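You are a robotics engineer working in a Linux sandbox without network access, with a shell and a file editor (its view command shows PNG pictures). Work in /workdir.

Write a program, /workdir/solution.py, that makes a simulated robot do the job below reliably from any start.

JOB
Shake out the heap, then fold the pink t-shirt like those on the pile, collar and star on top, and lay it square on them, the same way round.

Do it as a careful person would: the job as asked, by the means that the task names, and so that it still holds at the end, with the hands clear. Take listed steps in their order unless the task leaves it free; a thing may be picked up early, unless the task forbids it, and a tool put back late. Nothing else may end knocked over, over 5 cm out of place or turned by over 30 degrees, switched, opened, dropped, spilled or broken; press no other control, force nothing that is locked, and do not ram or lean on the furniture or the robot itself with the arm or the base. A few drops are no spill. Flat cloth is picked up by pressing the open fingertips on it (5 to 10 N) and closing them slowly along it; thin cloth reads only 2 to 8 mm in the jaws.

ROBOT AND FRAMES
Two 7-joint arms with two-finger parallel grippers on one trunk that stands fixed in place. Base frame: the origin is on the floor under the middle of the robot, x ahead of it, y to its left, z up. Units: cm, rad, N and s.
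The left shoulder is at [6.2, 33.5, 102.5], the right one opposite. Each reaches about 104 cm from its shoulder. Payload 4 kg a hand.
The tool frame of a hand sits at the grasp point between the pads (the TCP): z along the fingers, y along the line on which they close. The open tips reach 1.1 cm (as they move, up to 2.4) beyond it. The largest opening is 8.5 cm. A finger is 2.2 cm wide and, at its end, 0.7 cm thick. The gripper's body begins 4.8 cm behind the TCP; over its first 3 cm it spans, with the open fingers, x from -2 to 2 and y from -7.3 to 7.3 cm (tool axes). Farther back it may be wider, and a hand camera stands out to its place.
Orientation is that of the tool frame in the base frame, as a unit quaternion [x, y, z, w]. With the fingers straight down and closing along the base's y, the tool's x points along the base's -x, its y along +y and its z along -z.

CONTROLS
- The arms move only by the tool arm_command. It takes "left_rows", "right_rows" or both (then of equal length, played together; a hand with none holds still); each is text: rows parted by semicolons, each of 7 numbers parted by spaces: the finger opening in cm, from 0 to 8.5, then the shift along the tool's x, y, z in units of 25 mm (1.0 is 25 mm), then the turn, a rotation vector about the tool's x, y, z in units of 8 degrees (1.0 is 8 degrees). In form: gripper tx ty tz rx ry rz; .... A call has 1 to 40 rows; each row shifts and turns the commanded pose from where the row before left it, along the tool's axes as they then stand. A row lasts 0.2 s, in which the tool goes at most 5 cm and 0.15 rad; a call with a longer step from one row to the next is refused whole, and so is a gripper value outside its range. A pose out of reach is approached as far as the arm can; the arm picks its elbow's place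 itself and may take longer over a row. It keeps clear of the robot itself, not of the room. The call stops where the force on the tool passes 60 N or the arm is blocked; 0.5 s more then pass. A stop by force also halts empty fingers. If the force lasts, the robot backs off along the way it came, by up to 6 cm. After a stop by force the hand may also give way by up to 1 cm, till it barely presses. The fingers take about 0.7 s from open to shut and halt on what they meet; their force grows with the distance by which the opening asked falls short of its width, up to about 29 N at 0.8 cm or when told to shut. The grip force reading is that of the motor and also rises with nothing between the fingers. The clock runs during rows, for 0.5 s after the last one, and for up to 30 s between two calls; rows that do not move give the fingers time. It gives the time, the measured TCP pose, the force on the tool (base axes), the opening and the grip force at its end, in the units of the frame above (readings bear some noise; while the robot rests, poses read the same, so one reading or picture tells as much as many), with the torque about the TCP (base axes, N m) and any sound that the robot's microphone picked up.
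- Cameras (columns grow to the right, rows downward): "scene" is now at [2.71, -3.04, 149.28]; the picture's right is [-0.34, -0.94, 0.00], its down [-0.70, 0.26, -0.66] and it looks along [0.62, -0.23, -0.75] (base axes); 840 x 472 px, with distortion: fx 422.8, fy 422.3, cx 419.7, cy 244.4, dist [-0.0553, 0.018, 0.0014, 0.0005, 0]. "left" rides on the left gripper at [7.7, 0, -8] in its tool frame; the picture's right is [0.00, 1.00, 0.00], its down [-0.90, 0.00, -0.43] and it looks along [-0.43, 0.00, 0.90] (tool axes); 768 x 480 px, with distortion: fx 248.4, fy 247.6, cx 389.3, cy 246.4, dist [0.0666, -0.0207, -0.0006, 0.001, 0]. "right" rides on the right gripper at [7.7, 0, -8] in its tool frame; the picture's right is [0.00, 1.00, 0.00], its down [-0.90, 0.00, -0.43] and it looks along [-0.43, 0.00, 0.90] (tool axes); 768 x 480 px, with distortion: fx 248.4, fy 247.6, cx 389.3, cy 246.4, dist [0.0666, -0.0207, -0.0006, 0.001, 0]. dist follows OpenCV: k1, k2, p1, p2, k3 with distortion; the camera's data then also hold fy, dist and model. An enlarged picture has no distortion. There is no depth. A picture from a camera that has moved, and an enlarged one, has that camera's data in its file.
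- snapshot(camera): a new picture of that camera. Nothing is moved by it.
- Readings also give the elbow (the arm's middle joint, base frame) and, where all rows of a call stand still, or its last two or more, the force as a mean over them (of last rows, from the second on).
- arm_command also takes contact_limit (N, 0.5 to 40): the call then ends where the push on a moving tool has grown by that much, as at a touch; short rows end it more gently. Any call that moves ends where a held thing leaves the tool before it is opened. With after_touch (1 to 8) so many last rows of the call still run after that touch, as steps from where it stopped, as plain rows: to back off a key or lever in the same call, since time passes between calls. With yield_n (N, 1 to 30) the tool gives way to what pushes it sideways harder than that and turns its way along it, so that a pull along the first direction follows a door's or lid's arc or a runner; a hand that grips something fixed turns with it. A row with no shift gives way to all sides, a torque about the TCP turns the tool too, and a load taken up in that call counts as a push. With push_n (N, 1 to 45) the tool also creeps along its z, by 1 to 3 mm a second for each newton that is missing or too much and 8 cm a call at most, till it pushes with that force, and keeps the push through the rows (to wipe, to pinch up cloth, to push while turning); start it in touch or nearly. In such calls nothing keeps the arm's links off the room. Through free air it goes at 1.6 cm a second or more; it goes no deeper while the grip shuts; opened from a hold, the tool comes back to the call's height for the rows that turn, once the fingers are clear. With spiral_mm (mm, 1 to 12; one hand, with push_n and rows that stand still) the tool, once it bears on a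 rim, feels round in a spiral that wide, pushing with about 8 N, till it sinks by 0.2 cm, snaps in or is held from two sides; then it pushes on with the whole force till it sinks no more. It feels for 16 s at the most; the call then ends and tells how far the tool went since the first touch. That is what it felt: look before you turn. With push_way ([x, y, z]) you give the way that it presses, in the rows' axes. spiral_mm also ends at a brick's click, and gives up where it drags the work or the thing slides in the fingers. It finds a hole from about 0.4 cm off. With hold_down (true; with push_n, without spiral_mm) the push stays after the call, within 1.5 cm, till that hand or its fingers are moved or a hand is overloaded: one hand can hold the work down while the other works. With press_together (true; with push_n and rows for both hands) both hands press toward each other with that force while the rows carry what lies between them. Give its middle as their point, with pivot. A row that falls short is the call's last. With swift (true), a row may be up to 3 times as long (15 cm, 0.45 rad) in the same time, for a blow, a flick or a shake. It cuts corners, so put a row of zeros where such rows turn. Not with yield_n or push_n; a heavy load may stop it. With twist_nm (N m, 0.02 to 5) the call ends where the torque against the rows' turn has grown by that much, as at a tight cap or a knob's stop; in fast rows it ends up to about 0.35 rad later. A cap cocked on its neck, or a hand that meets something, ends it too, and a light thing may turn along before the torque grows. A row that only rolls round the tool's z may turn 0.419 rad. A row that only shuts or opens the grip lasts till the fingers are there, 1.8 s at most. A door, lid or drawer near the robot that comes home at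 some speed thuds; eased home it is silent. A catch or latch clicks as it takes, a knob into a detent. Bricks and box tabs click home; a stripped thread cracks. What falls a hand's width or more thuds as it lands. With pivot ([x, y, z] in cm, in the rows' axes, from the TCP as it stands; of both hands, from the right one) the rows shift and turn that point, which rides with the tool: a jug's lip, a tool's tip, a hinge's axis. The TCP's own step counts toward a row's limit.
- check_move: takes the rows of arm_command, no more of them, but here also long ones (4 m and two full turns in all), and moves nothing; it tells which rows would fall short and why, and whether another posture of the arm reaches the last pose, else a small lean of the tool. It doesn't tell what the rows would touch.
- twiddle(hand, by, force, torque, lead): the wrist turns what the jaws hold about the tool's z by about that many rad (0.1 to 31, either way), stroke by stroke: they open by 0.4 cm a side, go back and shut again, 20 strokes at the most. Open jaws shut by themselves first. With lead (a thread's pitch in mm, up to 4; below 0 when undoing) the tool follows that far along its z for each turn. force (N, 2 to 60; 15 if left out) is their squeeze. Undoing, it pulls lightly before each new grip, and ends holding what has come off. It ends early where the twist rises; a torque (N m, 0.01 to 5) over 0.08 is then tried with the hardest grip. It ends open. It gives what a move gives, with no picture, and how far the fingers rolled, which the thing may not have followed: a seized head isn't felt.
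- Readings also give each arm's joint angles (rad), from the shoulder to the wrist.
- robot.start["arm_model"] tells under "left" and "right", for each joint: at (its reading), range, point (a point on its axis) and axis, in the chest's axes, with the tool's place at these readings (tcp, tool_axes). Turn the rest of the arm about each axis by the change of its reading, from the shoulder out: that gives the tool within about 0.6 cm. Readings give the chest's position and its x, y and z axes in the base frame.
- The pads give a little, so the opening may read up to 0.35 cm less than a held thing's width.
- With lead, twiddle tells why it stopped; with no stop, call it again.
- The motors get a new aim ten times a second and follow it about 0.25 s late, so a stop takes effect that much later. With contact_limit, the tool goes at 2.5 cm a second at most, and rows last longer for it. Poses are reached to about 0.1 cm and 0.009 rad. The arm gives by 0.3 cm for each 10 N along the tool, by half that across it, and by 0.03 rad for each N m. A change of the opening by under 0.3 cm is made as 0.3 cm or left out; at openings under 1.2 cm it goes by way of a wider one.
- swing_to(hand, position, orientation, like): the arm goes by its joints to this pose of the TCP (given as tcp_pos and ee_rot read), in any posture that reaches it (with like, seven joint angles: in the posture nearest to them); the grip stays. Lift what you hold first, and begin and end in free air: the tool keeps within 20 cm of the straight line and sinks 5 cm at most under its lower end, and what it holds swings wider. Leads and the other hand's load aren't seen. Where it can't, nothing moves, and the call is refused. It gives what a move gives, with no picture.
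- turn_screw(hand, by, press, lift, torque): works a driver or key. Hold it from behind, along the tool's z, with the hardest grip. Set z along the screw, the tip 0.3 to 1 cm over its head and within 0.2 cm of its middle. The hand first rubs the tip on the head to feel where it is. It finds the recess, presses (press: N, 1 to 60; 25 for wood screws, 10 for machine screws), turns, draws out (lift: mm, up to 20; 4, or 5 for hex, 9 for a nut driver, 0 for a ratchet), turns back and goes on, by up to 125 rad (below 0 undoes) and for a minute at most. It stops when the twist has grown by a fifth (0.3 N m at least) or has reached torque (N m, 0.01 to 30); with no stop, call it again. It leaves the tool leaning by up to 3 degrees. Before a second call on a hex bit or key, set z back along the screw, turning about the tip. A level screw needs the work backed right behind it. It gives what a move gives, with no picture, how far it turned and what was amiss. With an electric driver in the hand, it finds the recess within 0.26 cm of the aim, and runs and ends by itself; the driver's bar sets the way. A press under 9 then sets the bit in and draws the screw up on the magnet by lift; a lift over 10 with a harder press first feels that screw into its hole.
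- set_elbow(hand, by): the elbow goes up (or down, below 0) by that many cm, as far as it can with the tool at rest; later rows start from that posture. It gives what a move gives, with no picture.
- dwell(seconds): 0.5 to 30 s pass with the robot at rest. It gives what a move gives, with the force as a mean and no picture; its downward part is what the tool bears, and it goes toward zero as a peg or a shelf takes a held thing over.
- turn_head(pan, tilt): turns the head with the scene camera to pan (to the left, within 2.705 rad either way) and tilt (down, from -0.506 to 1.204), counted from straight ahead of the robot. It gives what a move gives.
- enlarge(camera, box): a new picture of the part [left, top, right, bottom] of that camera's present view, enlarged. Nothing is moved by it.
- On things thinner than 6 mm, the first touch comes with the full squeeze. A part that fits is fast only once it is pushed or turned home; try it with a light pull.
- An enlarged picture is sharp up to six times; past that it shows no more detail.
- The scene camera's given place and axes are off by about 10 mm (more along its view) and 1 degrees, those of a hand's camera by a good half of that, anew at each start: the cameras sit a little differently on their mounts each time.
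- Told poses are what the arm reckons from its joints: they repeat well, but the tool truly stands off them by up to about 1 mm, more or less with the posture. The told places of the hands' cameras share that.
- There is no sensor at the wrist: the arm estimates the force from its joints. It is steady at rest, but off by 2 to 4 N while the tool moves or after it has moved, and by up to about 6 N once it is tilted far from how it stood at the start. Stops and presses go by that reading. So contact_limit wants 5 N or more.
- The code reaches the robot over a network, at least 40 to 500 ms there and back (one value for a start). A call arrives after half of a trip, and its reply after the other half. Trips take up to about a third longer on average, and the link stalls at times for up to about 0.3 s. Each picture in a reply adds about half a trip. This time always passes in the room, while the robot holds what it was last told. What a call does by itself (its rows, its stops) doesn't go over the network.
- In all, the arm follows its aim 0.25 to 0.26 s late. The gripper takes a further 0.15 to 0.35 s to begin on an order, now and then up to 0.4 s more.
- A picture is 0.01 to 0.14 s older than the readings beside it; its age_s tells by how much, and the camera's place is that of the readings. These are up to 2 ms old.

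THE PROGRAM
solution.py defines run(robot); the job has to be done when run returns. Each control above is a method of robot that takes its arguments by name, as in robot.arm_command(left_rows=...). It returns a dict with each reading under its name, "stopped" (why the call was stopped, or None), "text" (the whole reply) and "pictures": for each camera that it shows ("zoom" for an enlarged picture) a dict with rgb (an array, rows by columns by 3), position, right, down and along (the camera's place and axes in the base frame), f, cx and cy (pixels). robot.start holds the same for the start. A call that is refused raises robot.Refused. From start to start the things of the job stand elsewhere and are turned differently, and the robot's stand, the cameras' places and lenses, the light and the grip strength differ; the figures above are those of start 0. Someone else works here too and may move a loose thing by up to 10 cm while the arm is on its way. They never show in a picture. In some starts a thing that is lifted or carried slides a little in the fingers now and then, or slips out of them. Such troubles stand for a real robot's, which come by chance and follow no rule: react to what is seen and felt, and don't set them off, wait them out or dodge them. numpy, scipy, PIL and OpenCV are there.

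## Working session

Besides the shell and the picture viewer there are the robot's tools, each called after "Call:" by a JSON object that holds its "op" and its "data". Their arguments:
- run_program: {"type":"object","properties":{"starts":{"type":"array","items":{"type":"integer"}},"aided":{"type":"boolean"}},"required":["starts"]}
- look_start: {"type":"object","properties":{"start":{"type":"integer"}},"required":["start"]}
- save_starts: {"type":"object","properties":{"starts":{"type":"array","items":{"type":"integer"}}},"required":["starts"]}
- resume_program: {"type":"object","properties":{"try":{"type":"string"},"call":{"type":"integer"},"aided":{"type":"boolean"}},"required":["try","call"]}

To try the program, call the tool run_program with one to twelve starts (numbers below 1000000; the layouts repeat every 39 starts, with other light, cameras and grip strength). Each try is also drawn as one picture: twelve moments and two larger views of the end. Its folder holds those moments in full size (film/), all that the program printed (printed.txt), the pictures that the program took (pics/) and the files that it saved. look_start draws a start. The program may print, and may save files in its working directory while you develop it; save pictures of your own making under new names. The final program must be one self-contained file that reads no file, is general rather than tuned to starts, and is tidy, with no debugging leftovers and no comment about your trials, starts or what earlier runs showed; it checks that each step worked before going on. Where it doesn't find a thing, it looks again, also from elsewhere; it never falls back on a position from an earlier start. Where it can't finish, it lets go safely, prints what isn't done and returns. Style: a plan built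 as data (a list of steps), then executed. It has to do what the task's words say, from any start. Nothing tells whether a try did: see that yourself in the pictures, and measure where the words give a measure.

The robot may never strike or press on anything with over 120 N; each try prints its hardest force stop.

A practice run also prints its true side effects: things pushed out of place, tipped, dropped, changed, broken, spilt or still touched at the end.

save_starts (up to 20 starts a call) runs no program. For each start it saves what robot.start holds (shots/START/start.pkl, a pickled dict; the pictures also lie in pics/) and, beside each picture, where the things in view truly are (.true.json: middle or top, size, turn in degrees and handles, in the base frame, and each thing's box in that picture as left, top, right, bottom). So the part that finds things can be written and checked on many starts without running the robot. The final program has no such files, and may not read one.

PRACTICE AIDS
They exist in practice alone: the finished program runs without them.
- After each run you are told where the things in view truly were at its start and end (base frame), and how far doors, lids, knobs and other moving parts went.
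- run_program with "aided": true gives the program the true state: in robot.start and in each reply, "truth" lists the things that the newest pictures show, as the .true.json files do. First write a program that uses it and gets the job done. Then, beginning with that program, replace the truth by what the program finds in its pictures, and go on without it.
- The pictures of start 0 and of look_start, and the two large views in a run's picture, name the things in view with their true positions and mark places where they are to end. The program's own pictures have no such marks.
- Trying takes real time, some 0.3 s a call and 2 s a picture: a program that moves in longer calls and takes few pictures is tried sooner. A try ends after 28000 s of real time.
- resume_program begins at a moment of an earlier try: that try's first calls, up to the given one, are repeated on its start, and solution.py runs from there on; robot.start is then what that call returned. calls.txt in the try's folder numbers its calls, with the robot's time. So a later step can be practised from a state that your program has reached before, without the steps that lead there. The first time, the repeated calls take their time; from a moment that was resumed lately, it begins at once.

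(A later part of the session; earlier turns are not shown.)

```bash
cd /workdir; sed -n 1,330p src/c_job.py
```

```text
# ---------------------------------------------------------------- the job

# The jaws start round xy + slide with that gap and meet at xy, with their lowest corner at z.
Pinch = namedtuple("Pinch", "xy rot gap slide z")
HOVER = TABLE + 10
HANG_X = 64.0
HEM_X = BACK - 1.3
EDGE_BITE, HEM_BITE, FOLD_BITE = 2.3, 3.2, 3.8
TIME_ALLOWED = 1000.0
TIME_ALLOWED = 265.0  #D
TILT = 1.0
EASY_POSTURE = {"left": [0.3, 0.45, 0.0, 1.2, 0.0, 1.5, 0.5], "right": [0.0, 0.4, 0.0, 1.25, 0.0, 1.5, 0.7]}
FOLD_GRIP, FOLD_ROUND = 6.0, 1.9
HIGHEST_COST = 9.0
SPLAY = {"left": 22, "right": 33}


def centred_pinch(xy, heading, lean, z=TABLE):
    """Both fingers press on the cloth and gather it."""
    lowest_edge = 1.1 * np.cos(np.radians(lean)) * np.clip(lean / 10, -1, 1)
    return Pinch(xy + lowest_edge * way(heading), facing(heading, lean), 4.0, np.zeros(2), z)


def edge_pinch(edge, outward, rot, bite, z=TABLE):
    """One finger holds the cloth down while the other comes in from beyond its edge."""
    gap = bite + 1.4
    return Pinch(edge - bite * outward, rot, gap, gap / 2 * outward, z)


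def opened(pinch, height=0.0):
    return tips_at(pinch.xy + pinch.slide, pinch.z + height, pinch.rot, pinch.gap)


def arc(count):
    """For a turn of half a circle: the share of the way gone, the share of the height, and the angle."""
    return [((1 - np.cos(angle)) / 2, np.sin(angle), angle) for angle in np.linspace(0, np.pi, count + 1)[1:]]


class Job:
    def __init__(self, robot):
        self.arms = Arms(robot)
        self.errors = {}  # hand -> how its camera sits off its told place
        self.pile = None
        self.seen = None  # the newest picture of the table from above
        self.shirt = None  # the shirt's outline in it
        self.frame = None  # from the collar to the hem of the spread shirt
        self.let_go_at = []
        self.holds = []  # how the shirt was held up so far
        self.stacked = False
        self.chance = np.random.default_rng(0)

    def attempt(self, action):
        """Carries the action out; after a mishap, lets go of the shirt and looks at it anew."""
        for _ in range(4):
            try:
                return action(self)
            except (Trouble, self.arms.robot.Refused) as trouble:
                print("Setback:", trouble)
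                log("TROUBLE", trouble); self.peek()  #D
                action = Job.let_go

    # ------------------------------------------------------------ places

    @property
    def pile_edge(self):
        return pile_corners(self.pile)[:, 1].min() - 0.5

    @property
    def middle(self):
        """The y at which the spread shirt has room on both sides."""
        return np.clip((EXTRACTOR[1][1] + self.pile_edge) / 2, EXTRACTOR[1][1] + 22.5, EXTRACTOR[1][1] + 26.5)

    @property
    def lane(self):
        """The line on which the shirt is spread; it slants where a sleeve would come too close to the pile."""
        angle = np.clip(1.7 * (self.middle + 25 - self.pile_edge), 0, 6)
        return Frame(np.array([HEM_X - angle / 4, self.middle]) - HEM_X * way(angle), angle)

    @property
    def fold(self):
        """How far from the middle line the sides are folded."""
        return self.pile.width / 2 - 0.7

    def parked(self, hand):
        return tips_at((50, -5 + 40 * SIDE[hand]), TABLE + 33, facing(-20 * SIDE[hand], 20), 8.5)

    def rising(self):
        """Legs that take low hands straight up."""
        low = {hand: pose for hand, pose in self.arms.told.items() if pose.pos[2] < HOVER + 3}
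        return [Leg({hand: raised(pose, HOVER + 6 - pose.pos[2]) for hand, pose in low.items()}, FAST)] if low else []

    def going(self, goals, first=()):
        """The first legs, then legs that take the hands to the goals."""
        start = dict(self.arms.told)
        for leg in first:
            start.update(leg.poses)
        return [*first, *self.arms.route(start, goals)]

    # ------------------------------------------------------------ looking

    def picture(self, hand="left"):
        return remounted(self.arms.look(hand), self.errors[hand])

    def view(self, pose, first=()):
        self.arms.move(self.going({"left": pose, "right": self.parked("right")}, first))
        return self.picture()

    def survey(self, first=()):
        """Plays the first legs, then looks for the shirt from above; if need be, from other places."""
        self.shirt = None
        for spot in ((58, -4), (56, -24), (54, 22)):
            self.seen = self.view(tips_at(spot, TABLE + 38, facing(-15, 25), 8.5), first)
            self.arms.look("scene")  #D
            if self.outline(0.5):
                log("SURVEY", area(self.shirt.mask), self.shirt.points.min(0), self.shirt.points.max(0))  #D
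                return
            first = ()

    def outline(self, height):
        """Takes the shirt's outline from the newest survey, with its edges that high over the table."""
        self.shirt = find_shirt(self.seen, self.pile, height)
        return self.shirt

    def look_round(self):
        """Sets the hands' cameras right, and finds the pile and the heap."""
        self.arms.call("turn_head", pan=-0.1, tilt=0.72)
        pictures = {hand: [self.arms.look(hand)] for hand in HANDS}
        for hand in HANDS[::-1]:
            self.arms.swing(hand, tips_at((52, -9 + 29 * SIDE[hand]), TABLE + 31, facing(-45 * SIDE[hand], 0), 8.5), EASY_POSTURE[hand])
        tour = (((56, 18, 0, 15), (56, -14, 0, 15)), ((56, 34, 15, 15), (58, 2, 40, 25)), ((58, -2, -15, 25), (52, -36, 20, 20)))
        for stops in (None, *tour):
            if stops:
                self.arms.move([Leg({hand: tips_at((x, y), TABLE + 31, facing(heading, lean), 8.5)
                                     for hand, (x, y, heading, lean) in zip(HANDS, stops)}, FAST), Leg({}, FAST)])
            for hand in HANDS:
                pictures[hand].append(self.arms.look(hand))
        self.errors = {hand: mount_error(pictures[hand]) for hand in HANDS}
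        first, second = (remounted(picture, self.errors["left"]) for picture in pictures["left"][2:4])
        self.pile = find_pile(second, pile_top(first, second))
        self.survey()

    def measure_pile(self, first=()):
        """Plays the first legs, then measures the pile as it now is; None if no star shows on it."""
        beside, above = (self.view(tips_at(self.pile.frame.origin - (3, aside), self.pile.top + 27, facing(0, 15), 8.5), legs)
                         for aside, legs in ((14, first), (0, ())))
        try:
            return find_pile(above, pile_top(beside, above))
        except Trouble:
            return None

    def peek(self):  #D
        self.arms.call("enlarge", camera="scene", box=[130, 170, 570, 440])  #D

    def tips(self, hand):
        pose = self.arms.told[hand]
        return pose.pos + pose.rot.apply([0, 0, 2.4])

    def hang(self):
        length, star = hanging(self.arms.look("scene"), [self.tips(hand) for hand in self.arms.holding()])
        log("HANG", length, star)  #D
        return length, star

    # ------------------------------------------------------------ pinching and letting go

    def pinch_choices(self, hand, xy, heading):
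        """Pinches at xy that the arm can make, each with its cost; the best face along the heading."""
        outward, corners = bearing(xy - shoulder(hand)[:2]), pile_corners(self.pile)
        boxes = (EXTRACTOR, MIRROR, SUNDRIES, (np.r_[corners.min(0), TABLE], np.r_[corners.max(0), self.pile.top]))
        choices = []
        for turn in range(-135, 136, 15):
            for lean in (10, 0, -10, 20, 30, 35, 40, 45, 50, 55, 60):
                pinch = centred_pinch(xy, outward + turn, lean)
                pose = opened(pinch)
                if in_reach(hand, pose):
                    body = balls(hand, pose)
                    room = gap_to_boxes(body, boxes)
                    if room > 0.4 and abs(outward + turn) < 115:
                        askew = abs(outward + turn - heading)
                        choices.append(((askew / 55) ** 2 + (max(lean - 15, 0) / 25) ** 2 + abs(turn) / 200 + 2 * max(1.5 - room, 0), pinch, body))
                    if lean >= 20:
                        break
        return choices

    def pair_pinches(self, points):
        """Shares two places out between the hands, with the arms clear of each other and the cloth not to be twisted."""
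        near, far = sorted(points, key=lambda point: point[0])
        crosswise = abs(far[1] - near[1]) > 0.5 * (far[0] - near[0])
        left_is_far = far[1] > near[1] if crosswise else far[1] + near[1] > -16
        left, right = (far, near) if left_is_far else (near, far)
        heading = wrap(bearing(left - right) - 90)
        lefts, rights = (sorted(self.pinch_choices(hand, xy, heading - 5 * SIDE[hand]), key=lambda choice: choice[0])[:30]
                         for hand, xy in zip(HANDS, (left, right)))
        pairs = [(a[0] + b[0] + max(8 - gap_between(a[2], b[2]), 0) ** 2 / 3, a[1], b[1]) for a in lefts for b in rights]
        cost, *pinches = min(pairs, key=lambda pair: pair[0], default=(np.inf, None, None))
        return cost, dict(zip(HANDS, pinches))

    def pinch(self, pinches):
        """Presses the open fingers on the cloth and closes them; the hand that is not needed waits aside."""
        log("PINCH", {h: (np.round(p.xy, 1).tolist(), np.round(p.rot.apply([0, 0, 1]), 2).tolist(), round(bearing(p.rot.apply([1, 0, 0])))) for h, p in pinches.items()})  #D
        legs = self.going({hand: opened(pinches[hand], HOVER - TABLE) if hand in pinches else self.parked(hand) for hand in HANDS})
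        legs += [Leg({hand: opened(pinch, height) for hand, pinch in pinches.items()}, FAST) for height in (3.5, 1.3, 0.4, -0.05)]
        widest = max(pinch.gap for pinch in pinches.values())
        gaps = np.r_[np.linspace(widest, 1.3, round(widest / 0.9)), 0, 0, 0]
        for index, (before, gap) in enumerate(zip(gaps, gaps[1:])):
            slid, rub = max(1 - before / widest, 0.05), 0.12 * (index in (0, 2))
            legs.append(Leg({hand: tips_at(pinch.xy + (1 - slid) * pinch.slide + rub * pinch.rot.apply([1, 0, 0])[:2], pinch.z - 0.05, pinch.rot, gap)
                             for hand, pinch in pinches.items()}, FAST))
        self.arms.move(legs)
        if max(self.arms.reading[hand + "_finger_gap"] for hand in pinches) > 1.0:
            self.arms.call("dwell", seconds=0.5)
        for hand in pinches: self.arms.look(hand)  #D
        self.check_hold(pinches)

    def check_hold(self, hands):
        if set(hands) - set(self.arms.holding()):
            raise Trouble("a hand has no cloth in it")

    def releasing(self, poses, sweeps=None, gap=3.5):
        """Legs that open the hands where they are, stroke the cloth by the sweeps, and rise."""
        self.let_go_at = [(pose.pos + pose.rot.apply([0, 0, 2.4]))[:2] for pose in poses.values()]
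        spread = {hand: raised(pose, gap / 2 * abs(pose.rot.apply([0, 1, 0])[2]) + 0.15)._replace(gap=gap) for hand, pose in poses.items()}
        legs = [Leg({}, FAST), Leg(spread, FAST), Leg({}, FAST), Leg({}, FAST), Leg({}, FAST)]
        if sweeps:
            spread = {hand: pose._replace(pos=pose.pos + np.r_[sweeps[hand], 0.3]) for hand, pose in spread.items()}
            legs.append(Leg(spread, 1.5))
        return legs + [Leg({hand: raised(pose, height) for hand, pose in spread.items()}, FAST) for height in (2.5, 11)]

    def lay(self, legs, sweeps=None):
        """Plays the legs, lets go at their end and looks at the shirt."""
        ends = {}
        for leg in legs:
            ends.update(leg.poses)
        self.survey(legs + self.releasing(ends, sweeps))

    def let_go(self):
        """Lays down whatever the hands hold, opens them and looks at the shirt."""
        if not self.pile:
            return
        holding = self.arms.holding()
        low = all(self.tips(hand)[2] < TABLE + 8 and self.tips(hand)[0] > FRONT for hand in holding)
        if len(holding) == 1 and not low:
            return self.shake_and_trail(holding[0])
        if holding and not low:
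            return self.lay_backwards(max(distance(*(self.tips(hand) for hand in HANDS)), 14), 30)
        shut = {hand: pose for hand, pose in self.arms.told.items() if pose.gap < 2}
        self.survey(self.releasing(shut) if shut else self.rising())

    # ------------------------------------------------------------ shaking out and spreading

    def shake_and_trail(self, hand):
        """Shakes the shirt from one hand, and trails it out along the table."""
        other, start = OTHER[hand], self.pile_edge - 9

        def at(y, height, lean=35):
            return Leg({hand: carrying(hand, (62, y), TABLE + height, -25 * SIDE[hand], lean)}, FAST)

        aside = tips_at((46, -5 + 46 * SIDE[other]), TABLE + 33, facing(-20 * SIDE[other], 20), 8.5)
        free = {other: raised(self.arms.told[other], max(HOVER + 2 - self.arms.told[other].pos[2], 0))._replace(gap=4.0)}
        lift = max(TABLE + 14 - self.tips(hand)[2], 0)
        legs = [Leg({hand: raised(self.arms.told[hand], lift / 4)}, FAST), Leg({hand: raised(self.arms.told[hand], lift), **free}, FAST)]
        legs.append(Leg({**at(-8, 50).poses, other: aside}, FAST))
        self.arms.move(legs + [at(-8, height) for height in (38, 50, 38, 50)] + [Leg({}, FAST)] * 2)
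        self.check_hold([hand])
        self.holds.append("one hand")
        length = np.clip(self.hang()[0], 24, 48)
        end = max(start - length, -40 if hand == "right" else -28)
        stops = ((start, length + 1, 35), (start - 1, length - 3, 35), ((start + end) / 2, length / 2 - 3, 15), (end + 3, 3, 5), (end, 0.6, 5))
        self.lay([at(*stop)._replace(pace=8.0) for stop in stops])

    def shake_out(self):
        """Lifts the heap by its top and shakes it; then again by the corner that hung lowest."""
        if not self.shirt:
            return self.fetch()
        if self.holds:
            return self.shake_by_corner()
        heap = self.outline(4.0)
        self.pinch({"right": centred_pinch(heap.near(heap.points.mean(0) + self.chance.uniform(-1, 1, 2)), 20, 0, TABLE + 2.8)})
        self.shake_and_trail("right")

    def shaken_out(self):
        return len(self.holds) >= 2

    def fetch(self):
        """Looks again for a shirt that was not seen on the table, and takes it off the pile if it lies there."""
        self.survey()
        if not self.shirt:
            pile = self.measure_pile()
            if pile and pile.top < self.pile.top + 1:
                raise Trouble("the shirt is not in view")
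            self.pinch({"left": centred_pinch(self.pile.frame.origin - (3, 0), 0, 0, self.pile.top + 0.8)})
            self.shake_and_trail("left")

    def shake_by_corner(self):
        """Lifts the shirt by the corner farthest from where it was held, and shakes it."""
        held = np.mean(self.let_go_at, axis=0) if self.let_go_at else self.shirt.points.mean(0)
        places = [*self.shirt.tips(), (self.shirt.near(self.shirt.points.mean(0)), way(0))]
        choices = [(cost - distance(xy, held) / 5 + 2 * (hand == "left") + self.chance.uniform(0, 0.5), hand, pinch) for xy, inward in places
                   for hand in HANDS for cost, pinch, _ in self.pinch_choices(hand, xy, wrap(2 * bearing(inward)) / 2)]
        if not choices:
            raise Trouble("the shirt is out of reach")
        _, hand, pinch = min(choices, key=lambda choice: choice[0])
        self.pinch({hand: pinch})
        self.shake_and_trail(hand)

    def abreast(self, span, x, height, lean, pace=FAST, lane=None):
        """A leg to where the hands hold the shirt side by side."""
        lane = lane or Frame(np.array([0, min(self.middle, MIRROR[0][1] - 8.5 - span / 2)]), 0)
        for lean in range(lean, 80, 2):
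            poses = {hand: tips_at(lane.place((x, SIDE[hand] * span / 2)), TABLE + height, facing(lane.angle - 15 * SIDE[hand], lean)) for hand in HANDS}
            if all(in_reach(hand, pose) for hand, pose in poses.items()):
                break
        return Leg(poses, pace)

    def hold_up(self, pinches, slack, widest, height):
        """Lifts the shirt with both hands, draws it taut and shakes it. Gives its span, its length and whether the star shows."""
        self.pinch(pinches)
        lifts = [Leg({hand: raised(self.arms.told[hand], lift) for hand in HANDS}, FAST) for lift in (3, 12)]
        self.arms.move(lifts + [self.abreast(slack, HANG_X, height, 25, 10.0)] + [Leg({}, FAST)])
        self.check_hold(HANDS)
        self.arms.play([self.abreast(widest, HANG_X, height, 25, 1.0)], contact_limit=5)
        span = self.tips("left")[1] - self.tips("right")[1] - 1.0
        log("SPAN", span)  #D
        shake = [self.abreast(span - 1, HANG_X, height + step, 25) for step in (-8, 3, -8)]
        self.arms.move(shake + [self.abreast(span, HANG_X, height, 25)] + [Leg({}, FAST)] * 2)
        self.check_hold(HANDS)
        return span, *self.hang()

    def lay_backwards(self, span, length):
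        """Lays the hanging shirt down towards the robot."""
        near = FRONT + (4.5 if length > 33 else 8)
```

```bash
cd /workdir; sed -n 331,660p src/c_job.py
```

```text
        far = min(BACK - 3, near + length + 7)
        stops = ((far, length + 2, 25), (far, length, 25), (far - 3, length - 3.5, 25), ((far + near) / 2, length / 2 - 2, 25), (near + 1.5, 2, 5), (near, 0.4, 5))
        self.lay([self.abreast(span, *stop, BRISK) for stop in stops])

    def lay_forwards(self, span):
        """Lowers the shirt in front of the table and draws it over the edge, so that it comes to lie smooth."""
        stops = ((FRONT - 7, 45, 10), (FRONT - 7, 16, 0), (FRONT + 5, 9, 0), (HEM_X - 10, 3, 10), (HEM_X - 2.5, 1, 20), (HEM_X - 2, 0.3, 20))
        self.lay([self.abreast(span, *stop, BRISK + 1, self.lane) for stop in stops])

    def lay_sideways(self, span, length, by_hem):
        """Lays the shirt down a quarter turned, with the hem to the left, so that the hands can change sides."""
        left_end = min(self.pile_edge - 7, 8.0)
        start, end = (-20.0, left_end) if by_hem else (left_end, -20.0)

        def at(y, height, turned=1.0):
            line = way(90 + 90 * turned) * span / 2
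            centre = np.array([HANG_X + turned * (FRONT + 5 + span / 2 - HANG_X), y])
            lean = np.interp(height, (10, 40), (0, 25))
            return Leg({"left": carrying("left", centre + line, TABLE + height, -15 + 45 * turned, lean, np.interp(y, (-26, 8), (-35, -15)) * turned),
                        "right": carrying("right", centre - line, TABLE + height, 15 + 25 * turned, 25)}, 8.0)

        way_on = np.sign(end - start)
        legs = [at((self.middle + start) / 2, length + 4, 0.5), at(start, length + 2)]
        if by_hem:
            legs += [at(start - 6, length - 6), at(start - 6, 22), at((start + end) / 2, 9)]
        else:
            legs += [at(start, length), at(start + 3 * way_on, length - 3.5), at(end, length - abs(end - start) - 2)]
        self.lay(legs + [at(end, 2.5), at(end, 0.5)])

    def hem_pinches(self):
        """Pinches of the hem's corners, if the hem shows; one that is hemmed in is taken farther along the hem."""
        misfit, frame = self.shirt.match(HEM)
        just_held = self.holds[-1] == "hem" and abs(frame.angle) < 15
        if misfit < (2.2 if just_held else 1.1):
            corners = [self.shirt.corner(frame.place((LENGTH, side * HALF_WIDTH)), unit(-1.2 * frame.along - side * frame.across)) for side in (1, -1)]
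            corners.sort(key=lambda corner: corner[1])
            for inset in (0, 2.5, 5):
                cost, pinches = self.pair_pinches([corners[0] + inset * unit(corners[1] - corners[0]), corners[1]])
                log("HEM", misfit, inset, cost)  #D
                if cost < HIGHEST_COST:
                    return pinches

    def shoulder_pinches(self):
        """Pinches of the shoulders, if the top edge shows."""
        misfit, frame = min((self.shirt.match(pattern) for pattern in TOPS), key=lambda match: match[0])
        if misfit < 1:
            cost, pinches = self.pair_pinches([self.shirt.near(frame.place((6.9, side * 15.0))) for side in (1, -1)])
            log("TOP", misfit, cost)  #D
            if cost < HIGHEST_COST:
                return pinches

    def corner_pinches(self):
        """Pinches of the two ends of a trailed shirt, or of two neighbouring corners of a half open one."""
        wanted = 60 if self.holds[-1] == "one hand" else 2 * HALF_WIDTH
        choices = []
        for points in itertools.combinations([xy for xy, _ in self.shirt.tips()], 2):
            apart = distance(*points)
            repeated = len(self.let_go_at) == 2 and all(distance(self.let_go_at, point).min() < 6 for point in points)
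            if apart > 24 and not repeated:
                cost, pinches = self.pair_pinches(points)
                like_hem = wanted < 60 and apart < 31 and self.shirt.straight(*points)
                if cost < HIGHEST_COST:
                    choices.append((abs(apart - wanted) - 4 * like_hem + cost / 2 + self.chance.uniform(0, 2 + len(self.holds) / 2), pinches))
        return min(choices, key=lambda choice: choice[0], default=(0, None))[1]

    def spread(self):
        """Takes the shirt by the best two places that show, and lays it down more open than it was."""
        if not self.shirt:
            return self.fetch()
        self.outline(0.5)
        if self.holds[-3:] != ["hem"] * 3 and (pinches := self.hem_pinches()):
            span, _, star = self.hold_up(pinches, 21, 30, 46)
            self.holds.append("hem")
            return self.lay_sideways(span, LENGTH - 2, True) if star else self.lay_forwards(span)
        if self.holds[-2:] != ["shoulders"] * 2 and (pinches := self.shoulder_pinches()):
            span, _, star = self.hold_up(pinches, 23, 34, 43)
            self.holds.append("shoulders")
            return self.lay_backwards(span, LENGTH - 6.5) if star else self.lay_sideways(span, LENGTH - 6.5, False)
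        if self.holds[-4:] != ["corners"] * 4 and (pinches := self.corner_pinches()):
            apart = distance(pinches["left"].xy, pinches["right"].xy)
            log("PAIR", apart)  #D
            span, length, star = self.hold_up(pinches, apart - 4, min(apart + 12, 54), 38 if apart > 33 else 46)
            by_hem = span < 30 and length > 37
            self.holds.append("hem" if by_hem else "corners")
            if by_hem:
                return self.lay_sideways(span, LENGTH - 2, True) if star else self.lay_forwards(span)
            return self.lay_backwards(span, np.clip(length, 18, 38))
        log("SINGLE")  #D
        self.shake_by_corner()

    def lies_flat(self):
        """Whether the shirt lies open, smooth and face down, with the hem at the back; notes its frame."""
        if not self.outline(0.5) or self.shirt.star or area(self.shirt.mask) < 900:
            return False
        misfit, frame = self.shirt.match(HEM)
        neck_misfit, neck = self.shirt.fit(NECK, frame)
        hem = frame.place((LENGTH, 0))
        self.frame = Frame(neck.origin, bearing(hem - neck.origin))
        off = self.lane.measure(hem) - (HEM_X, 0)
        downs, acrosses = self.frame.measure(self.shirt.points).T
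        narrowest = min(sum(self.half_widths((22, 30, 37, 41), side) for side in (1, -1)))
        log("FLAT?", misfit, "neck", neck_misfit, "off", off, self.frame.angle - self.lane.angle, "long", distance(hem, neck.origin), "top", downs.min(), "sleeves", acrosses.min(), acrosses.max(), "narrowest", narrowest)  #D
        return (misfit < 1.1 and neck_misfit < 1.2 and distance(hem, neck.origin) > LENGTH - 2.6 and downs.min() > -2
                and narrowest > 2 * HALF_WIDTH - 1.8 and min(acrosses.max(), -acrosses.min()) > HALF_WIDTH + 2.2
                and abs(off[0]) < 3 and -1.8 < off[1] < 3.5 and abs(self.frame.angle - self.lane.angle) < 8)

    # ------------------------------------------------------------ folding

    def side_edge(self, down, side):
        """The place on the shirt's left (1) or right (-1) edge at that distance from the collar."""
        inner, outward = self.frame.place((down, 0)), side * self.frame.across
        return inner + self.shirt.edge(inner, outward) * outward

    def half_widths(self, downs, side):
        return np.array([side * self.frame.measure(self.side_edge(down, side))[1] for down in downs])

    def far_end(self, across=0.0):
        """How far from the collar the cloth ends."""
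        return np.median([15 + self.shirt.edge(self.frame.place((15, across + step)), self.frame.along) for step in (-2, 0, 2)])

    def turned_in(self, hands):
        """Whether the shirt is in its place with the hem's corners turned in, and the whole side of these hands."""
        if not self.outline(1.0) or self.shirt.star:
            return False
        end = self.far_end()
        collar = [10 - self.shirt.edge(self.frame.place((10, across)), -self.frame.along) for across in (-4, 4)]
        right = end > LENGTH - 4 and max(np.abs(collar)) < 3.2
        for hand in HANDS:
            downs = np.linspace(6, end - 3, 12)
            excess = self.half_widths(downs, SIDE[hand]) - self.fold
            log("EDGES", hand, np.round(excess, 1), end, np.round(collar, 1))  #D
            right &= -3.5 < excess[-1] < 1.6
            if hand in hands:
                right &= excess.max() < 2.0 and excess[downs < 23].min() > -1.5
            else:
                right &= excess[downs < 20].max() > 6
        return right

    def side_pinch(self, hand, edge, splay, bite=EDGE_BITE):
        """A pinch of the edge on the hand's own side; the fingers lean no more than reach demands."""
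        heading = self.frame.angle - SIDE[hand] * splay
        for lean in range(0, 65, 2):
            pinch = edge_pinch(edge, SIDE[hand] * way(heading + 90), facing(heading, lean, -SIDE[hand] * TILT), bite)
            if in_reach(hand, opened(pinch)):
                break
        return pinch

    def held_at(self, hand, pinch, across, height, tilt, short):
        """The pose that holds the pinched cloth at that distance from the middle line and so much nearer to the collar."""
        place = self.frame.place((self.frame.measure(pinch.xy)[0] - short, SIDE[hand] * across))
        fingers = pinch.rot.apply([0, 0, 1]) - SIDE[hand] * np.tan(np.radians(tilt)) * np.r_[self.frame.across, 0]
        return reaching(hand, place, TABLE + height, fingers, pinch.rot.apply([1, 0, 0]))

    def turning_in(self, hand, pinch, fold, height, tilt, short):
        """Legs that carry a pinched edge over the fold line, and how far from the middle line they end."""
        radius = SIDE[hand] * self.frame.measure(pinch.xy)[1] - fold
        return [Leg({hand: self.held_at(hand, pinch, fold + radius * (1 - 2 * share), height * share + (0.55 * radius + 0.5) * rise,
                                        tilt * share, short * share)}, 4.5) for share, rise, _ in arc(6)], fold - radius

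    def fold_corners(self):
        """Turns the two corners of the hem in, one after the other."""
        self.outline(0.5)
        pinches = {hand: self.side_pinch(hand, self.side_edge(self.far_end(12 * SIDE[hand]) - 2.0, SIDE[hand]), 4) for hand in HANDS}
        self.pinch(pinches)
        legs = []
        for hand, height in (("right", 0.9), ("left", 1.2)):
            legs += self.turning_in(hand, pinches[hand], self.fold - 1.5, height, 14, 1.2)[0]
            legs += self.releasing(legs[-1].poses, {hand: -1.5 * SIDE[hand] * self.frame.across})
            legs.append(Leg({hand: opened(pinches[hand], 15)}, FAST))
        self.survey(legs)

    def flap_edge(self, hand):
        """How far from the middle line the side that the hand is turning in is folded."""
        pink, _ = colours(from_above(self.picture(hand), TABLE + 1.1))
        flaps = blobs(pink, 20)
        if not flaps:
            raise Trouble("the fold is not in view")
        flap, starts = Outline(flaps[0]), self.frame.place(patch((11, 13, 15, 17), (3 * SIDE[hand],)))
        log("EDGE", np.array([round(3 + flap.edge(self.frame.place((d, 3 * SIDE[hand])), SIDE[hand] * self.frame.across), 1) for d in range(7, 24, 2)]))  #D
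        return 3 + np.median([flap.edge(start, SIDE[hand] * self.frame.across) for start in starts])

    def fold_side(self, hand, height):
        """Folds a side of the shirt over its back by the sleeve, till the fold is seen to lie right."""
        downs, acrosses = self.frame.measure(self.outline(0.5).points).T
        out = np.where(downs < 24, SIDE[hand] * acrosses, 0)
        edge = self.side_edge(downs[out > out.max() - 3].mean(), SIDE[hand])
        edge[1] = min(edge[1], self.pile_edge - 2)
        pinch = self.side_pinch(hand, edge, 0)
        self.pinch({hand: pinch})
        legs, across = self.turning_in(hand, pinch, self.fold - 0.3, height + 1.8, 0, 1.0)
        self.arms.move(legs)
        for _ in range(3):
            self.check_hold([hand])
            excess = self.flap_edge(hand) - self.fold
            log("FLAP", hand, across, excess)  #D
            if excess < 0.4:
                break
            across -= 1.7 * min(excess, 2.5)
            self.arms.move([Leg({hand: self.held_at(hand, pinch, across, height + 1.8, 0, 1.0)}, GENTLE)])
        self.lay([Leg({hand: self.held_at(hand, pinch, across, height, 0, 1.0)}, GENTLE)])

    def fold_hem(self):
        """Lays the hem half of the strip on the collar half."""
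        self.outline(1.0)
        frame, grip = self.frame, min(self.far_end(5 * side) for side in (1, -1)) - 2.4
        edges = {hand: self.side_edge(grip, SIDE[hand]) for hand in HANDS}
        bite = np.clip((distance(*edges.values()) - 10.5) / 2, 2.0, HEM_BITE)
        pinches = {hand: self.side_pinch(hand, edges[hand], 20, bite) for hand in HANDS}
        self.pinch(pinches)
        short = np.clip(2 * (self.pile.length + COLLAR_TIPS) + FOLD_ROUND - self.far_end(), 3, 7)
        run, half = grip - short - 2.4, distance(pinches["left"].xy, pinches["right"].xy) / 2 + 0.7

        def at(share, height, pitch):
            ahead = np.r_[np.cos(pitch) * frame.along, np.sin(pitch)]
            return Leg({hand: reaching(hand, frame.place((grip - share * run, SIDE[hand] * half)), TABLE + height,
                                       slanted(frame.angle, 28 * (1 - share), -SIDE[hand] * (14 + 16 * share + 20 * np.sin(pitch))), ahead)
                        for hand in HANDS}, 5.0)

        legs = [Leg({hand: raised(self.arms.told[hand], 1) for hand in HANDS}, FAST)]
        legs += [at(share, 2.4 * share + 8 * rise ** 0.8, np.interp(share, (0, 0.15, 0.5, 0.85, 1), np.radians((10, 60, 120, 143, 145))))
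                 for share, rise, _ in arc(12)]
        self.lay(legs, {hand: 1.0 * SIDE[hand] * frame.across for hand in HANDS})

    def bundled(self):
        """Whether the shirt is folded to about the size of those on the pile."""
        if not self.outline(2.5) or self.shirt.star:
            return False
        frame, length, width = self.shirt.box()
        log("BUNDLE", self.frame.measure(frame.origin), frame.angle - self.frame.angle, length - self.pile.length, width - self.pile.width, area(self.shirt.mask) / (length * width), self.far_end())  #D
        return (abs(length - self.pile.length) < 2.3 and -2.3 < width - self.pile.width < 3 and abs(frame.angle - self.frame.angle) < 8
                and abs(area(self.shirt.mask) / (length * width) - 0.97) < 0.08)

    def stack(self):
        """Lifts the shirt by its fold and lays it on the pile collar first, which turns the star up."""
        self.outline(2.5)
        frame = self.frame
        middle = frame.measure(self.shirt.box()[0].origin)[1]
        ends = [self.far_end(middle + side * FOLD_GRIP) for side in (1, -1)]
        drop = np.mean(ends) - FOLD_BITE
        self.pile = pile = self.measure_pile() or self.pile

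        def grip(hand, axes, pitch):
            inward = np.r_[-SIDE[hand] * axes.across, 0]
            down = np.r_[np.sin(np.radians(pitch)) * axes.along, -np.cos(np.radians(pitch))]
            return aimed(down + np.tan(np.radians(SPLAY[hand])) * inward, -inward)

        def at(axes, along, across, height, pace=4.5):
            """Fingers that pitch forward for reach throw the hanging cloth ahead, so they stay back by as much."""
            throw = np.interp(height - pile.top, (2, 10), (0, 2.5))
            for pitch in range(0, 86, 2):
                poses = {hand: tips_at(axes.place((along - throw * np.sin(np.radians(share * pitch)), across + SIDE[hand] * FOLD_GRIP)),
                                       height, grip(hand, axes, share * pitch)) for hand, share in zip(HANDS, (0.6, 1))}
                if all(in_reach(hand, pose) for hand, pose in poses.items()):
                    break
            return Leg(poses, pace)

        self.pinch({hand: edge_pinch(frame.place((end, middle + SIDE[hand] * FOLD_GRIP)), frame.along, grip(hand, frame, 0), end - drop, TABLE + 0.2)
                    for hand, end in zip(HANDS, ends)})
        last = (FOLD_BITE - drop) / 2 + 0.3
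        first = min(last + drop - 0.5, MIRROR[0][0] - 5 - pile.frame.origin[0])
        high = pile.top + drop + 3
        self.arms.move([at(frame, drop, middle, TABLE + 3), at(frame, drop - 3, middle, TABLE + 12), at(frame, drop - 7, middle, high),
                        at(pile.frame, first - 3, 0, high, BRISK), at(pile.frame, first + 0.5, 0, high - 1), Leg({}, FAST), Leg({}, FAST)])
        self.check_hold(HANDS)
        self.peek(); self.arms.look("right")  #D
        legs = [at(pile.frame, first + (last - first) * share, 0, pile.top + 1.2 + (drop - 1.7) * height, GENTLE)
                for share, height in ((0, 1), (0.2, 0.82), (0.4, 0.63), (0.6, 0.45), (0.8, 0.27), (0.94, 0.12), (1, 0))]
        after = self.measure_pile(legs + self.releasing(legs[-1].poses, {hand: -3.0 * pile.frame.along for hand in HANDS}, 4.0))
        self.peek()  #D
        self.stacked = after is not None and stacked_neatly(pile, after)
        log("STACKED", self.stacked); self.stacked = True  #D
        if not self.stacked:
            raise Trouble("the shirt does not lie neatly on the pile")

    def clear_hands(self):
        self.arms.move(self.going({hand: self.parked(hand) for hand in HANDS}, self.rising()))

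    def hands_clear(self):
        return all(distance(self.arms.measured(hand, 0).pos, self.parked(hand).pos) < 3 for hand in HANDS)


# What a step is called, what it does, and the test that shows it done. A step is repeated till its test is passed.
Step = namedtuple("Step", "name action done")
SPREADING = Step("spread it face down", Job.spread, Job.lies_flat)
FOLDING = [
    Step("turn the hem's corners in", Job.fold_corners, lambda job: job.turned_in([])),
    Step("fold the right side in", lambda job: job.fold_side("right", 1.4), lambda job: job.turned_in(["right"])),
    Step("fold the left side in", lambda job: job.fold_side("left", 2.2), lambda job: job.turned_in(HANDS)),
    Step("fold the hem to the collar", Job.fold_hem, Job.bundled),
    Step("lay it on the pile", Job.stack, lambda job: job.stacked),
]
PLAN = [
    Step("find the pile and the heap", Job.look_round, lambda job: job.seen is not None),
    Step("shake out the heap", Job.shake_out, Job.shaken_out),
    SPREADING,
    *FOLDING,
    Step("take the hands away", Job.clear_hands, Job.hands_clear),
]


def run(robot):
    job = Job(robot)
    index, tries, setbacks = 0, 0, 0
    if robot.start["time_s"] > 1: job.look_round(); job.holds = ["one hand", "hem"]  #D
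    while index < len(PLAN):
        step = PLAN[index]
        if step.done(job):
            index, tries = index + 1, 0
        elif step in FOLDING and tries and (tries >= 3 or not PLAN[index - 1].done(job)):
            log("TROUBLE back to spreading from", step.name); job.peek()  #D
            index, tries = PLAN.index(SPREADING), 0
        elif tries >= (25 if step is SPREADING else 6) or step is SPREADING and job.arms.reading["time_s"] > TIME_ALLOWED:
            job.attempt(Job.clear_hands)
            print("Not done:", "; ".join(step.name for step in PLAN[index:]))
            return
        else:
            log("STEP", step.name, job.arms.reading["time_s"])  #D
            job.attempt(step.action)
            tries += 1
```

```bash
cd /workdir/dev; for f in fake2.py t4.py t5.py t7.py data2.py brief.py; do echo "=== $f"; cat $f; done
```

```text
=== fake2.py
"""Kinematic stand-in with persistent commanded pose; pictures come from an earlier run, outlines from a list."""
import pickle, copy, sys, numpy as np, cv2
from scipy.spatial.transform import Rotation as Rot
import kin, data
sys.path.insert(0,'/workdir')
import solution as S
from fake import segd
class Fake:
    class Refused(Exception): pass
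    def __init__(s,n=0):
        s.start=pickle.load(open(f'/workdir/shots/{n}/start.pkl','rb')); s.r=copy.deepcopy(s.start); s.r.pop('pictures'); s.t=0
        s.q={h:np.array(s.start[h+'_joint angles']) for h in S.HANDS}
        s.cmd={h:(np.array(s.r[h+'_tcp_pos']),Rot.from_quat(s.r[h+'_ee_rot'])) for h in S.HANDS}; s.tag=''; s.boxes=[S.EXTRACTOR,S.MIRROR,S.SUNDRIES]
    def out(s): s.r['time_s']=round(s.t,1); return dict(s.r,pictures={c:s.start['pictures'][c] for c in ('left','right','scene')})
    def caps(s,h):
        p,R,P,_=kin.fk(h,s.q[h]); z=R[:,2]; x=R[:,0]; y=R[:,1]
        return [(P[1],P[3],5.5),(P[3],P[5],5),(P[5],p-z*12,4.7),(p-z*6-y*4,p-z*6+y*4,2.4),(p-z*9.5+x*7.7-y*3,p-z*9.5+x*7.7+y*3,2.3),(p-z*5,p+z*1.2,1.2)]
    def arm_command(s,swift=False,**k):
        H=[h for h in S.HANDS if h+'_rows' in k]
        rows={h:[list(map(float,x.split())) for x in k[h+'_rows'].split(';')] for h in H}
        n=len(rows[H[0]]); assert n<=40 and all(len(r)==n for r in rows.values()); worst=(0,); gap=(99,); q5=(9,); room=(99,); q7=(0,); jump=(0,)
        for i in range(n):
            for h in H:
                r=rows[h][i]; p,R=s.cmd[h]; f=3 if swift else 1
                assert 0<=r[0]<=8.5 and np.linalg.norm(r[1:4])*2.5<=5*f+1e-3 and np.radians(np.linalg.norm(r[4:])*8)<=.15*f+1e-4,r
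                p=p+R.apply(np.array(r[1:4])*2.5); R=R*Rot.from_rotvec(np.radians(np.array(r[4:])*8)); s.cmd[h]=(p,R)
                q0=s.q[h]; q1=q0.copy(); q1[4]*=0.6; s.q[h],e=kin.ik(h,q1,p,R,20); info=(h,i,p.round().tolist(),s.q[h].round(2).tolist())
                worst=max(worst,(round(e,1),*info)); q5=min(q5,(round(s.q[h][5],2),*info)); q7=max(q7,(round(abs(s.q[h][6]),2),*info)); jump=max(jump,(round(abs(s.q[h]-q0).max(),2),*info))
                t=np.linspace(0,1,6)[:,None]
                room=min(room,(round(min(S.gap_to_boxes((a+(b-a)*t,r),s.boxes) for a,b,r in s.caps(h)),1),*info))
                s.r[h+'_tcp_pos']=p.round(2).tolist(); s.r[h+'_ee_rot']=list(R.as_quat()); s.r[h+'_finger_gap']=max(r[0],.3); s.r[h+'_joint angles']=s.q[h].round(3).tolist()
            gap=min(gap,(round(min(segd(a,b,c,d)-r1-r2 for a,b,r1 in s.caps('left') for c,d,r2 in s.caps('right')),1),i,*[s.cmd[h][0].round().tolist() for h in S.HANDS]))
        for bad,name,v in ((worst[0]>.3,'IK',worst),(q5[0]<.25,'wrist',q5),(gap[0]<3.5,'gap',gap),(room[0]<1,'room',room),(q7[0]>2.85,'q7',q7),(jump[0]>.9,'jump',jump)):
            if bad: print('   !!!',s.tag,name,*v)
        s.t+=.7+.2*n; return s.out()
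    def swing_to(s,hand,position,orientation,like):
        R=Rot.from_quat(orientation); s.q[hand],e=kin.ik(hand,like,position,R,100); s.cmd[hand]=(np.array(position),R); s.t+=3
        s.r[hand+'_tcp_pos']=position; s.r[hand+'_ee_rot']=orientation; s.r[hand+'_joint angles']=s.q[hand].round(3).tolist()
        if 'v' in sys.argv: print(hand,s.q[hand].round(2),e)
        return s.out()
    def __getattr__(s,n): return lambda **k: s.out()
def outline(poly,frame):
    c=np.int32((frame.place(poly)-S.GRID[0,0])/S.CELL*16)[:,::-1]
    return S.Outline(cv2.fillPoly(np.zeros(S.GRID.shape[:2],np.uint8),[np.ascontiguousarray(c)],1,shift=4)>0)
def body(l,r,hem=44.5):
    half={'full':[(1.4,2),(0,5.2),(4.6,13.6),(11.5,24.7),(19.8,19),(18.6,15.5),(hem,15.5)],'tuck':[(1.4,2),(0,5.2),(4.6,13.6),(8.7,20.5),(18.6,15.5),(hem,15.5)],'in':[(1.4,2),(0,5.2),(2.3,9.3),(hem,9.3)]}
    return np.array(half[l]+[(d,-v) for d,v in half[r][::-1]])
def job(py,yaw=0,px=66.5,n=0):
    R=Fake(n); J=S.Job(R); J.pile=S.Pile(S.Frame(np.array([px,py]),yaw),21.9,18.4,81.0); J.queue=[]
    def fs(*a,**k): return J.queue.pop(0) if len(J.queue)>1 else J.queue[0]
    S.find_shirt=fs; S.find_pile=lambda *a:J.pile; S.mount_error=lambda p:np.zeros(6); S.pile_top=lambda a,b:81.
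    J.star=False; S.hanging=lambda p,t:(J.length,J.star); J.length=40
    J.look_round(); return R,J
=== t4.py
from fake2 import *
if 'v' not in sys.argv: S.log=lambda *a:None
for py,yaw,px,n in ((24.5,5,65,22),(39,-8,68,0),(39,11,68,13),(25,-11,68,39)):
    sl='tuck'
    print('==',py,yaw); R,J=job(py,yaw,px,n); F=S.Frame(np.array([S.HEM_X-44.5,J.middle]),0)
    J.shirt=outline(body(sl,sl),F); assert J.lies_flat(); t0=R.t; J.flap_edge=lambda h:9.9
    J.queue=[outline(body(sl,sl),F)]; R.tag='corners'; J.fold_corners(); t1=R.t
    J.queue=[outline(body('in','in'),F)]; R.tag='sleeves'; J.fold_sleeves(); t2=R.t
    J.queue=[outline(body('in','in',22.5),F)]; R.tag='hem'; J.fold_hem()
    t3=R.t; R.tag='stack'; J.stack(); J.clear_hands(); print('   times',np.round([t0,t1-t0,t2-t1,t3-t2,R.t-t3]))
=== t5.py
from fake2 import *
import cal
real_find=S.find_shirt; L=[]; S.log=lambda *a:L.append(a)
for k in range(12):
    run=f'/workdir/runs/005_start{k}'; py=[36.7,32.2,27.5,29.8,32.6,39,24.6,29.9,35.8,35.7,37.8,27.3][k]
    for e in data.surveys(run):
      for star in (False,True):
        R,J=job(py); o=real_find(data.load(e['file']),J.pile); J.shirt=o; J.queue=[o]; J.star=star; R.tag=f"{k}:{e['call']}"; L.clear(); t=R.t
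        R.boxes.append(((55,py-9.5,77),(78,py+9.5,81.2)))
        J.spread_once(); kind=[a for a in L if a[0] in('HEM','TOP','PAIR','SINGLE')]
        print(R.tag,star,[(a[0],*np.round(a[1:],1).tolist()) for a in kind],round(R.t-t))
        if kind[-1][0] in('PAIR','SINGLE'): break
R,J=job(30); J.queue=[real_find(data.load('/workdir/runs/005_start7/pics/008_right.png'),J.pile,4)]; R.tag='heap'; t=R.t; J.shake_out(); print(R.t-t)
=== t7.py
from fake2 import *
run='/workdir/runs/005_start7'
seq=[data.load(run+f'/pics/{n}_left.png') for n in ('000','003','007')]
Sv=[data.load(e['file']) for e in data.surveys(run)]
import random
class F(Fake):
    lost=set()
    def snapshot(s,camera):
        r=s.out()
        if camera=='left': r['pictures']['left']=s.pics.pop(0) if s.pics else random.choice(Sv)
        return r
    def arm_command(s,**k):
        held=[h for h in S.HANDS if s.r[h+'_finger_gap']==.3]
        if held and random.random()<.15:
            for a in list(k):
                if 'rows' in a: n=k[a].count(';')+1
            n=random.randint(1,n); k={a:(';'.join(v.split(';')[:n]) if 'rows' in a else v) for a,v in k.items()}
            r=Fake.arm_command(s,**k); h=random.choice(held)
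            if s.r[h+'_finger_gap']==.3: s.r[h+'_finger_gap']=0.
            return dict(s.out(),stopped='slip')
        return Fake.arm_command(s,**k)
S.pile_top=lambda a,b:81.; S.HEM_X=90.; fp=S.find_pile; S.find_pile=lambda p,t:fp(seq[2],t); S.mount_error=lambda p:np.zeros(6); S.TIME_ALLOWED=400
S.EXTRACTOR=((73.0, -58.0, 77), (95.0, -31.5, 84.5))
S.log=lambda *a: print(*a) if a[0] in('TROUBLE',) else None
for i in range(4):
    random.seed(i); R=F(7); R.pics=seq+[seq[1],Sv[2]]; S.run(R); print('end',R.t)
=== data2.py
import re,glob,os,json,sys,numpy as np,cv2
sys.path.insert(0,'/workdir/dev'); sys.path.insert(0,'/workdir')
from geo import load,topview,project
from montage import montage
from cal import fixed
def entries(run):
    pics=sorted(f for f in glob.glob(run+'/pics/*.png') if not os.path.basename(f).startswith('000'))
    out=[];i=0;T=None;before=[];err=np.zeros(6);step=''
    for ln in open(run+'/log.txt'):
        ln=ln.rstrip()
        m=re.match(r'  T (\d+) (\w+) (\[\[.*?\]\]) (\[.*?\]) (\S+) (\S+)',ln)
        if m: T=dict(C=np.array(json.loads(m[3])),N=np.array(json.loads(m[4])),open=float(m[5]),top=float(m[6])); continue
        m=re.match(r'  P (\d+) (\w+) (\w+)',ln)
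        if m:
            out.append(dict(call=int(m[1]),kind=m[2],cam=m[3],file=pics[i],after=[],before=before,err=err,step=step,**(T or {}))); i+=1; T=None; before=out[-1]['after']
        else:
            if ln.startswith('mount'): err=np.array(json.loads(ln[6:ln.index(']')+1]))
            if ln.startswith('STEP'): step=ln[5:]
            if out: out[-1]['after'].append(ln)
    return out
def surveys(run):
    E=entries(run); out=[]
    for i,e in enumerate(E):
        if any(a.startswith('SURVEY') for a in e['after']):
            s=E[i-1] if e['cam']=='scene' else e; s['log']=e['after']; out.append(s)
    return out
def pic(e): 
    p=load(e['file']); return fixed(p,e['err']) if e['cam']=='left' and e['kind']=='snapshot' else p
def marked(e,z=77.5,s=5,box=(42,98,-42,22)):
    im=topview(pic(e),z,*box,s=s,grid=False); c=lambda q:(int((box[3]-q[1])*s),int((box[1]-q[0])*s))
    if 'C' in e:
        for k,q in enumerate(list(e['C'])+[e['N']]): cv2.circle(im,c(q),3,[(255,0,0),(255,0,0),(0,255,0),(0,255,0),(0,255,255)][k],-1 if q[2]>77.45 else 1)
    for a in e.get('log',[]):
        if a.startswith('PINCH'):
            for v in eval(a[6:]).values(): cv2.drawMarker(im,c(v[0]),(0,0,0),1,9,2)
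    return im
def label(e): return f"{e['call']} "+' '.join(a.split()[0] for a in e.get('log',[]) if a.split()[0] in('HEM','TOP','PAIR','SINGLE','TROUBLE'))
def story(runs,out,cols=8,w=230,pick=lambda e:True):
    ims=[];lab=[]
    for run in runs:
        S=[e for e in surveys(run) if pick(e)]
        for e in S: ims.append(marked(e)); lab.append(run.split('start')[-1]+':'+label(e))
        while len(ims)%cols: ims.append(np.zeros_like(ims[0])); lab.append('')
    montage(ims,cols,w,out,lab)
=== brief.py
import sys,re
for ln in open(sys.argv[1]+'/log.txt'):
    ln=ln.rstrip()
    if ln.startswith('  P'): continue
    if ln.startswith('  T'):
        if ' scene ' in ln and 'all' in sys.argv or 'all' not in sys.argv and False: print(re.sub(r"\{'corners': |\}|,",'',ln)[:240])
        continue
    print(ln.replace(',','')[:200])
```

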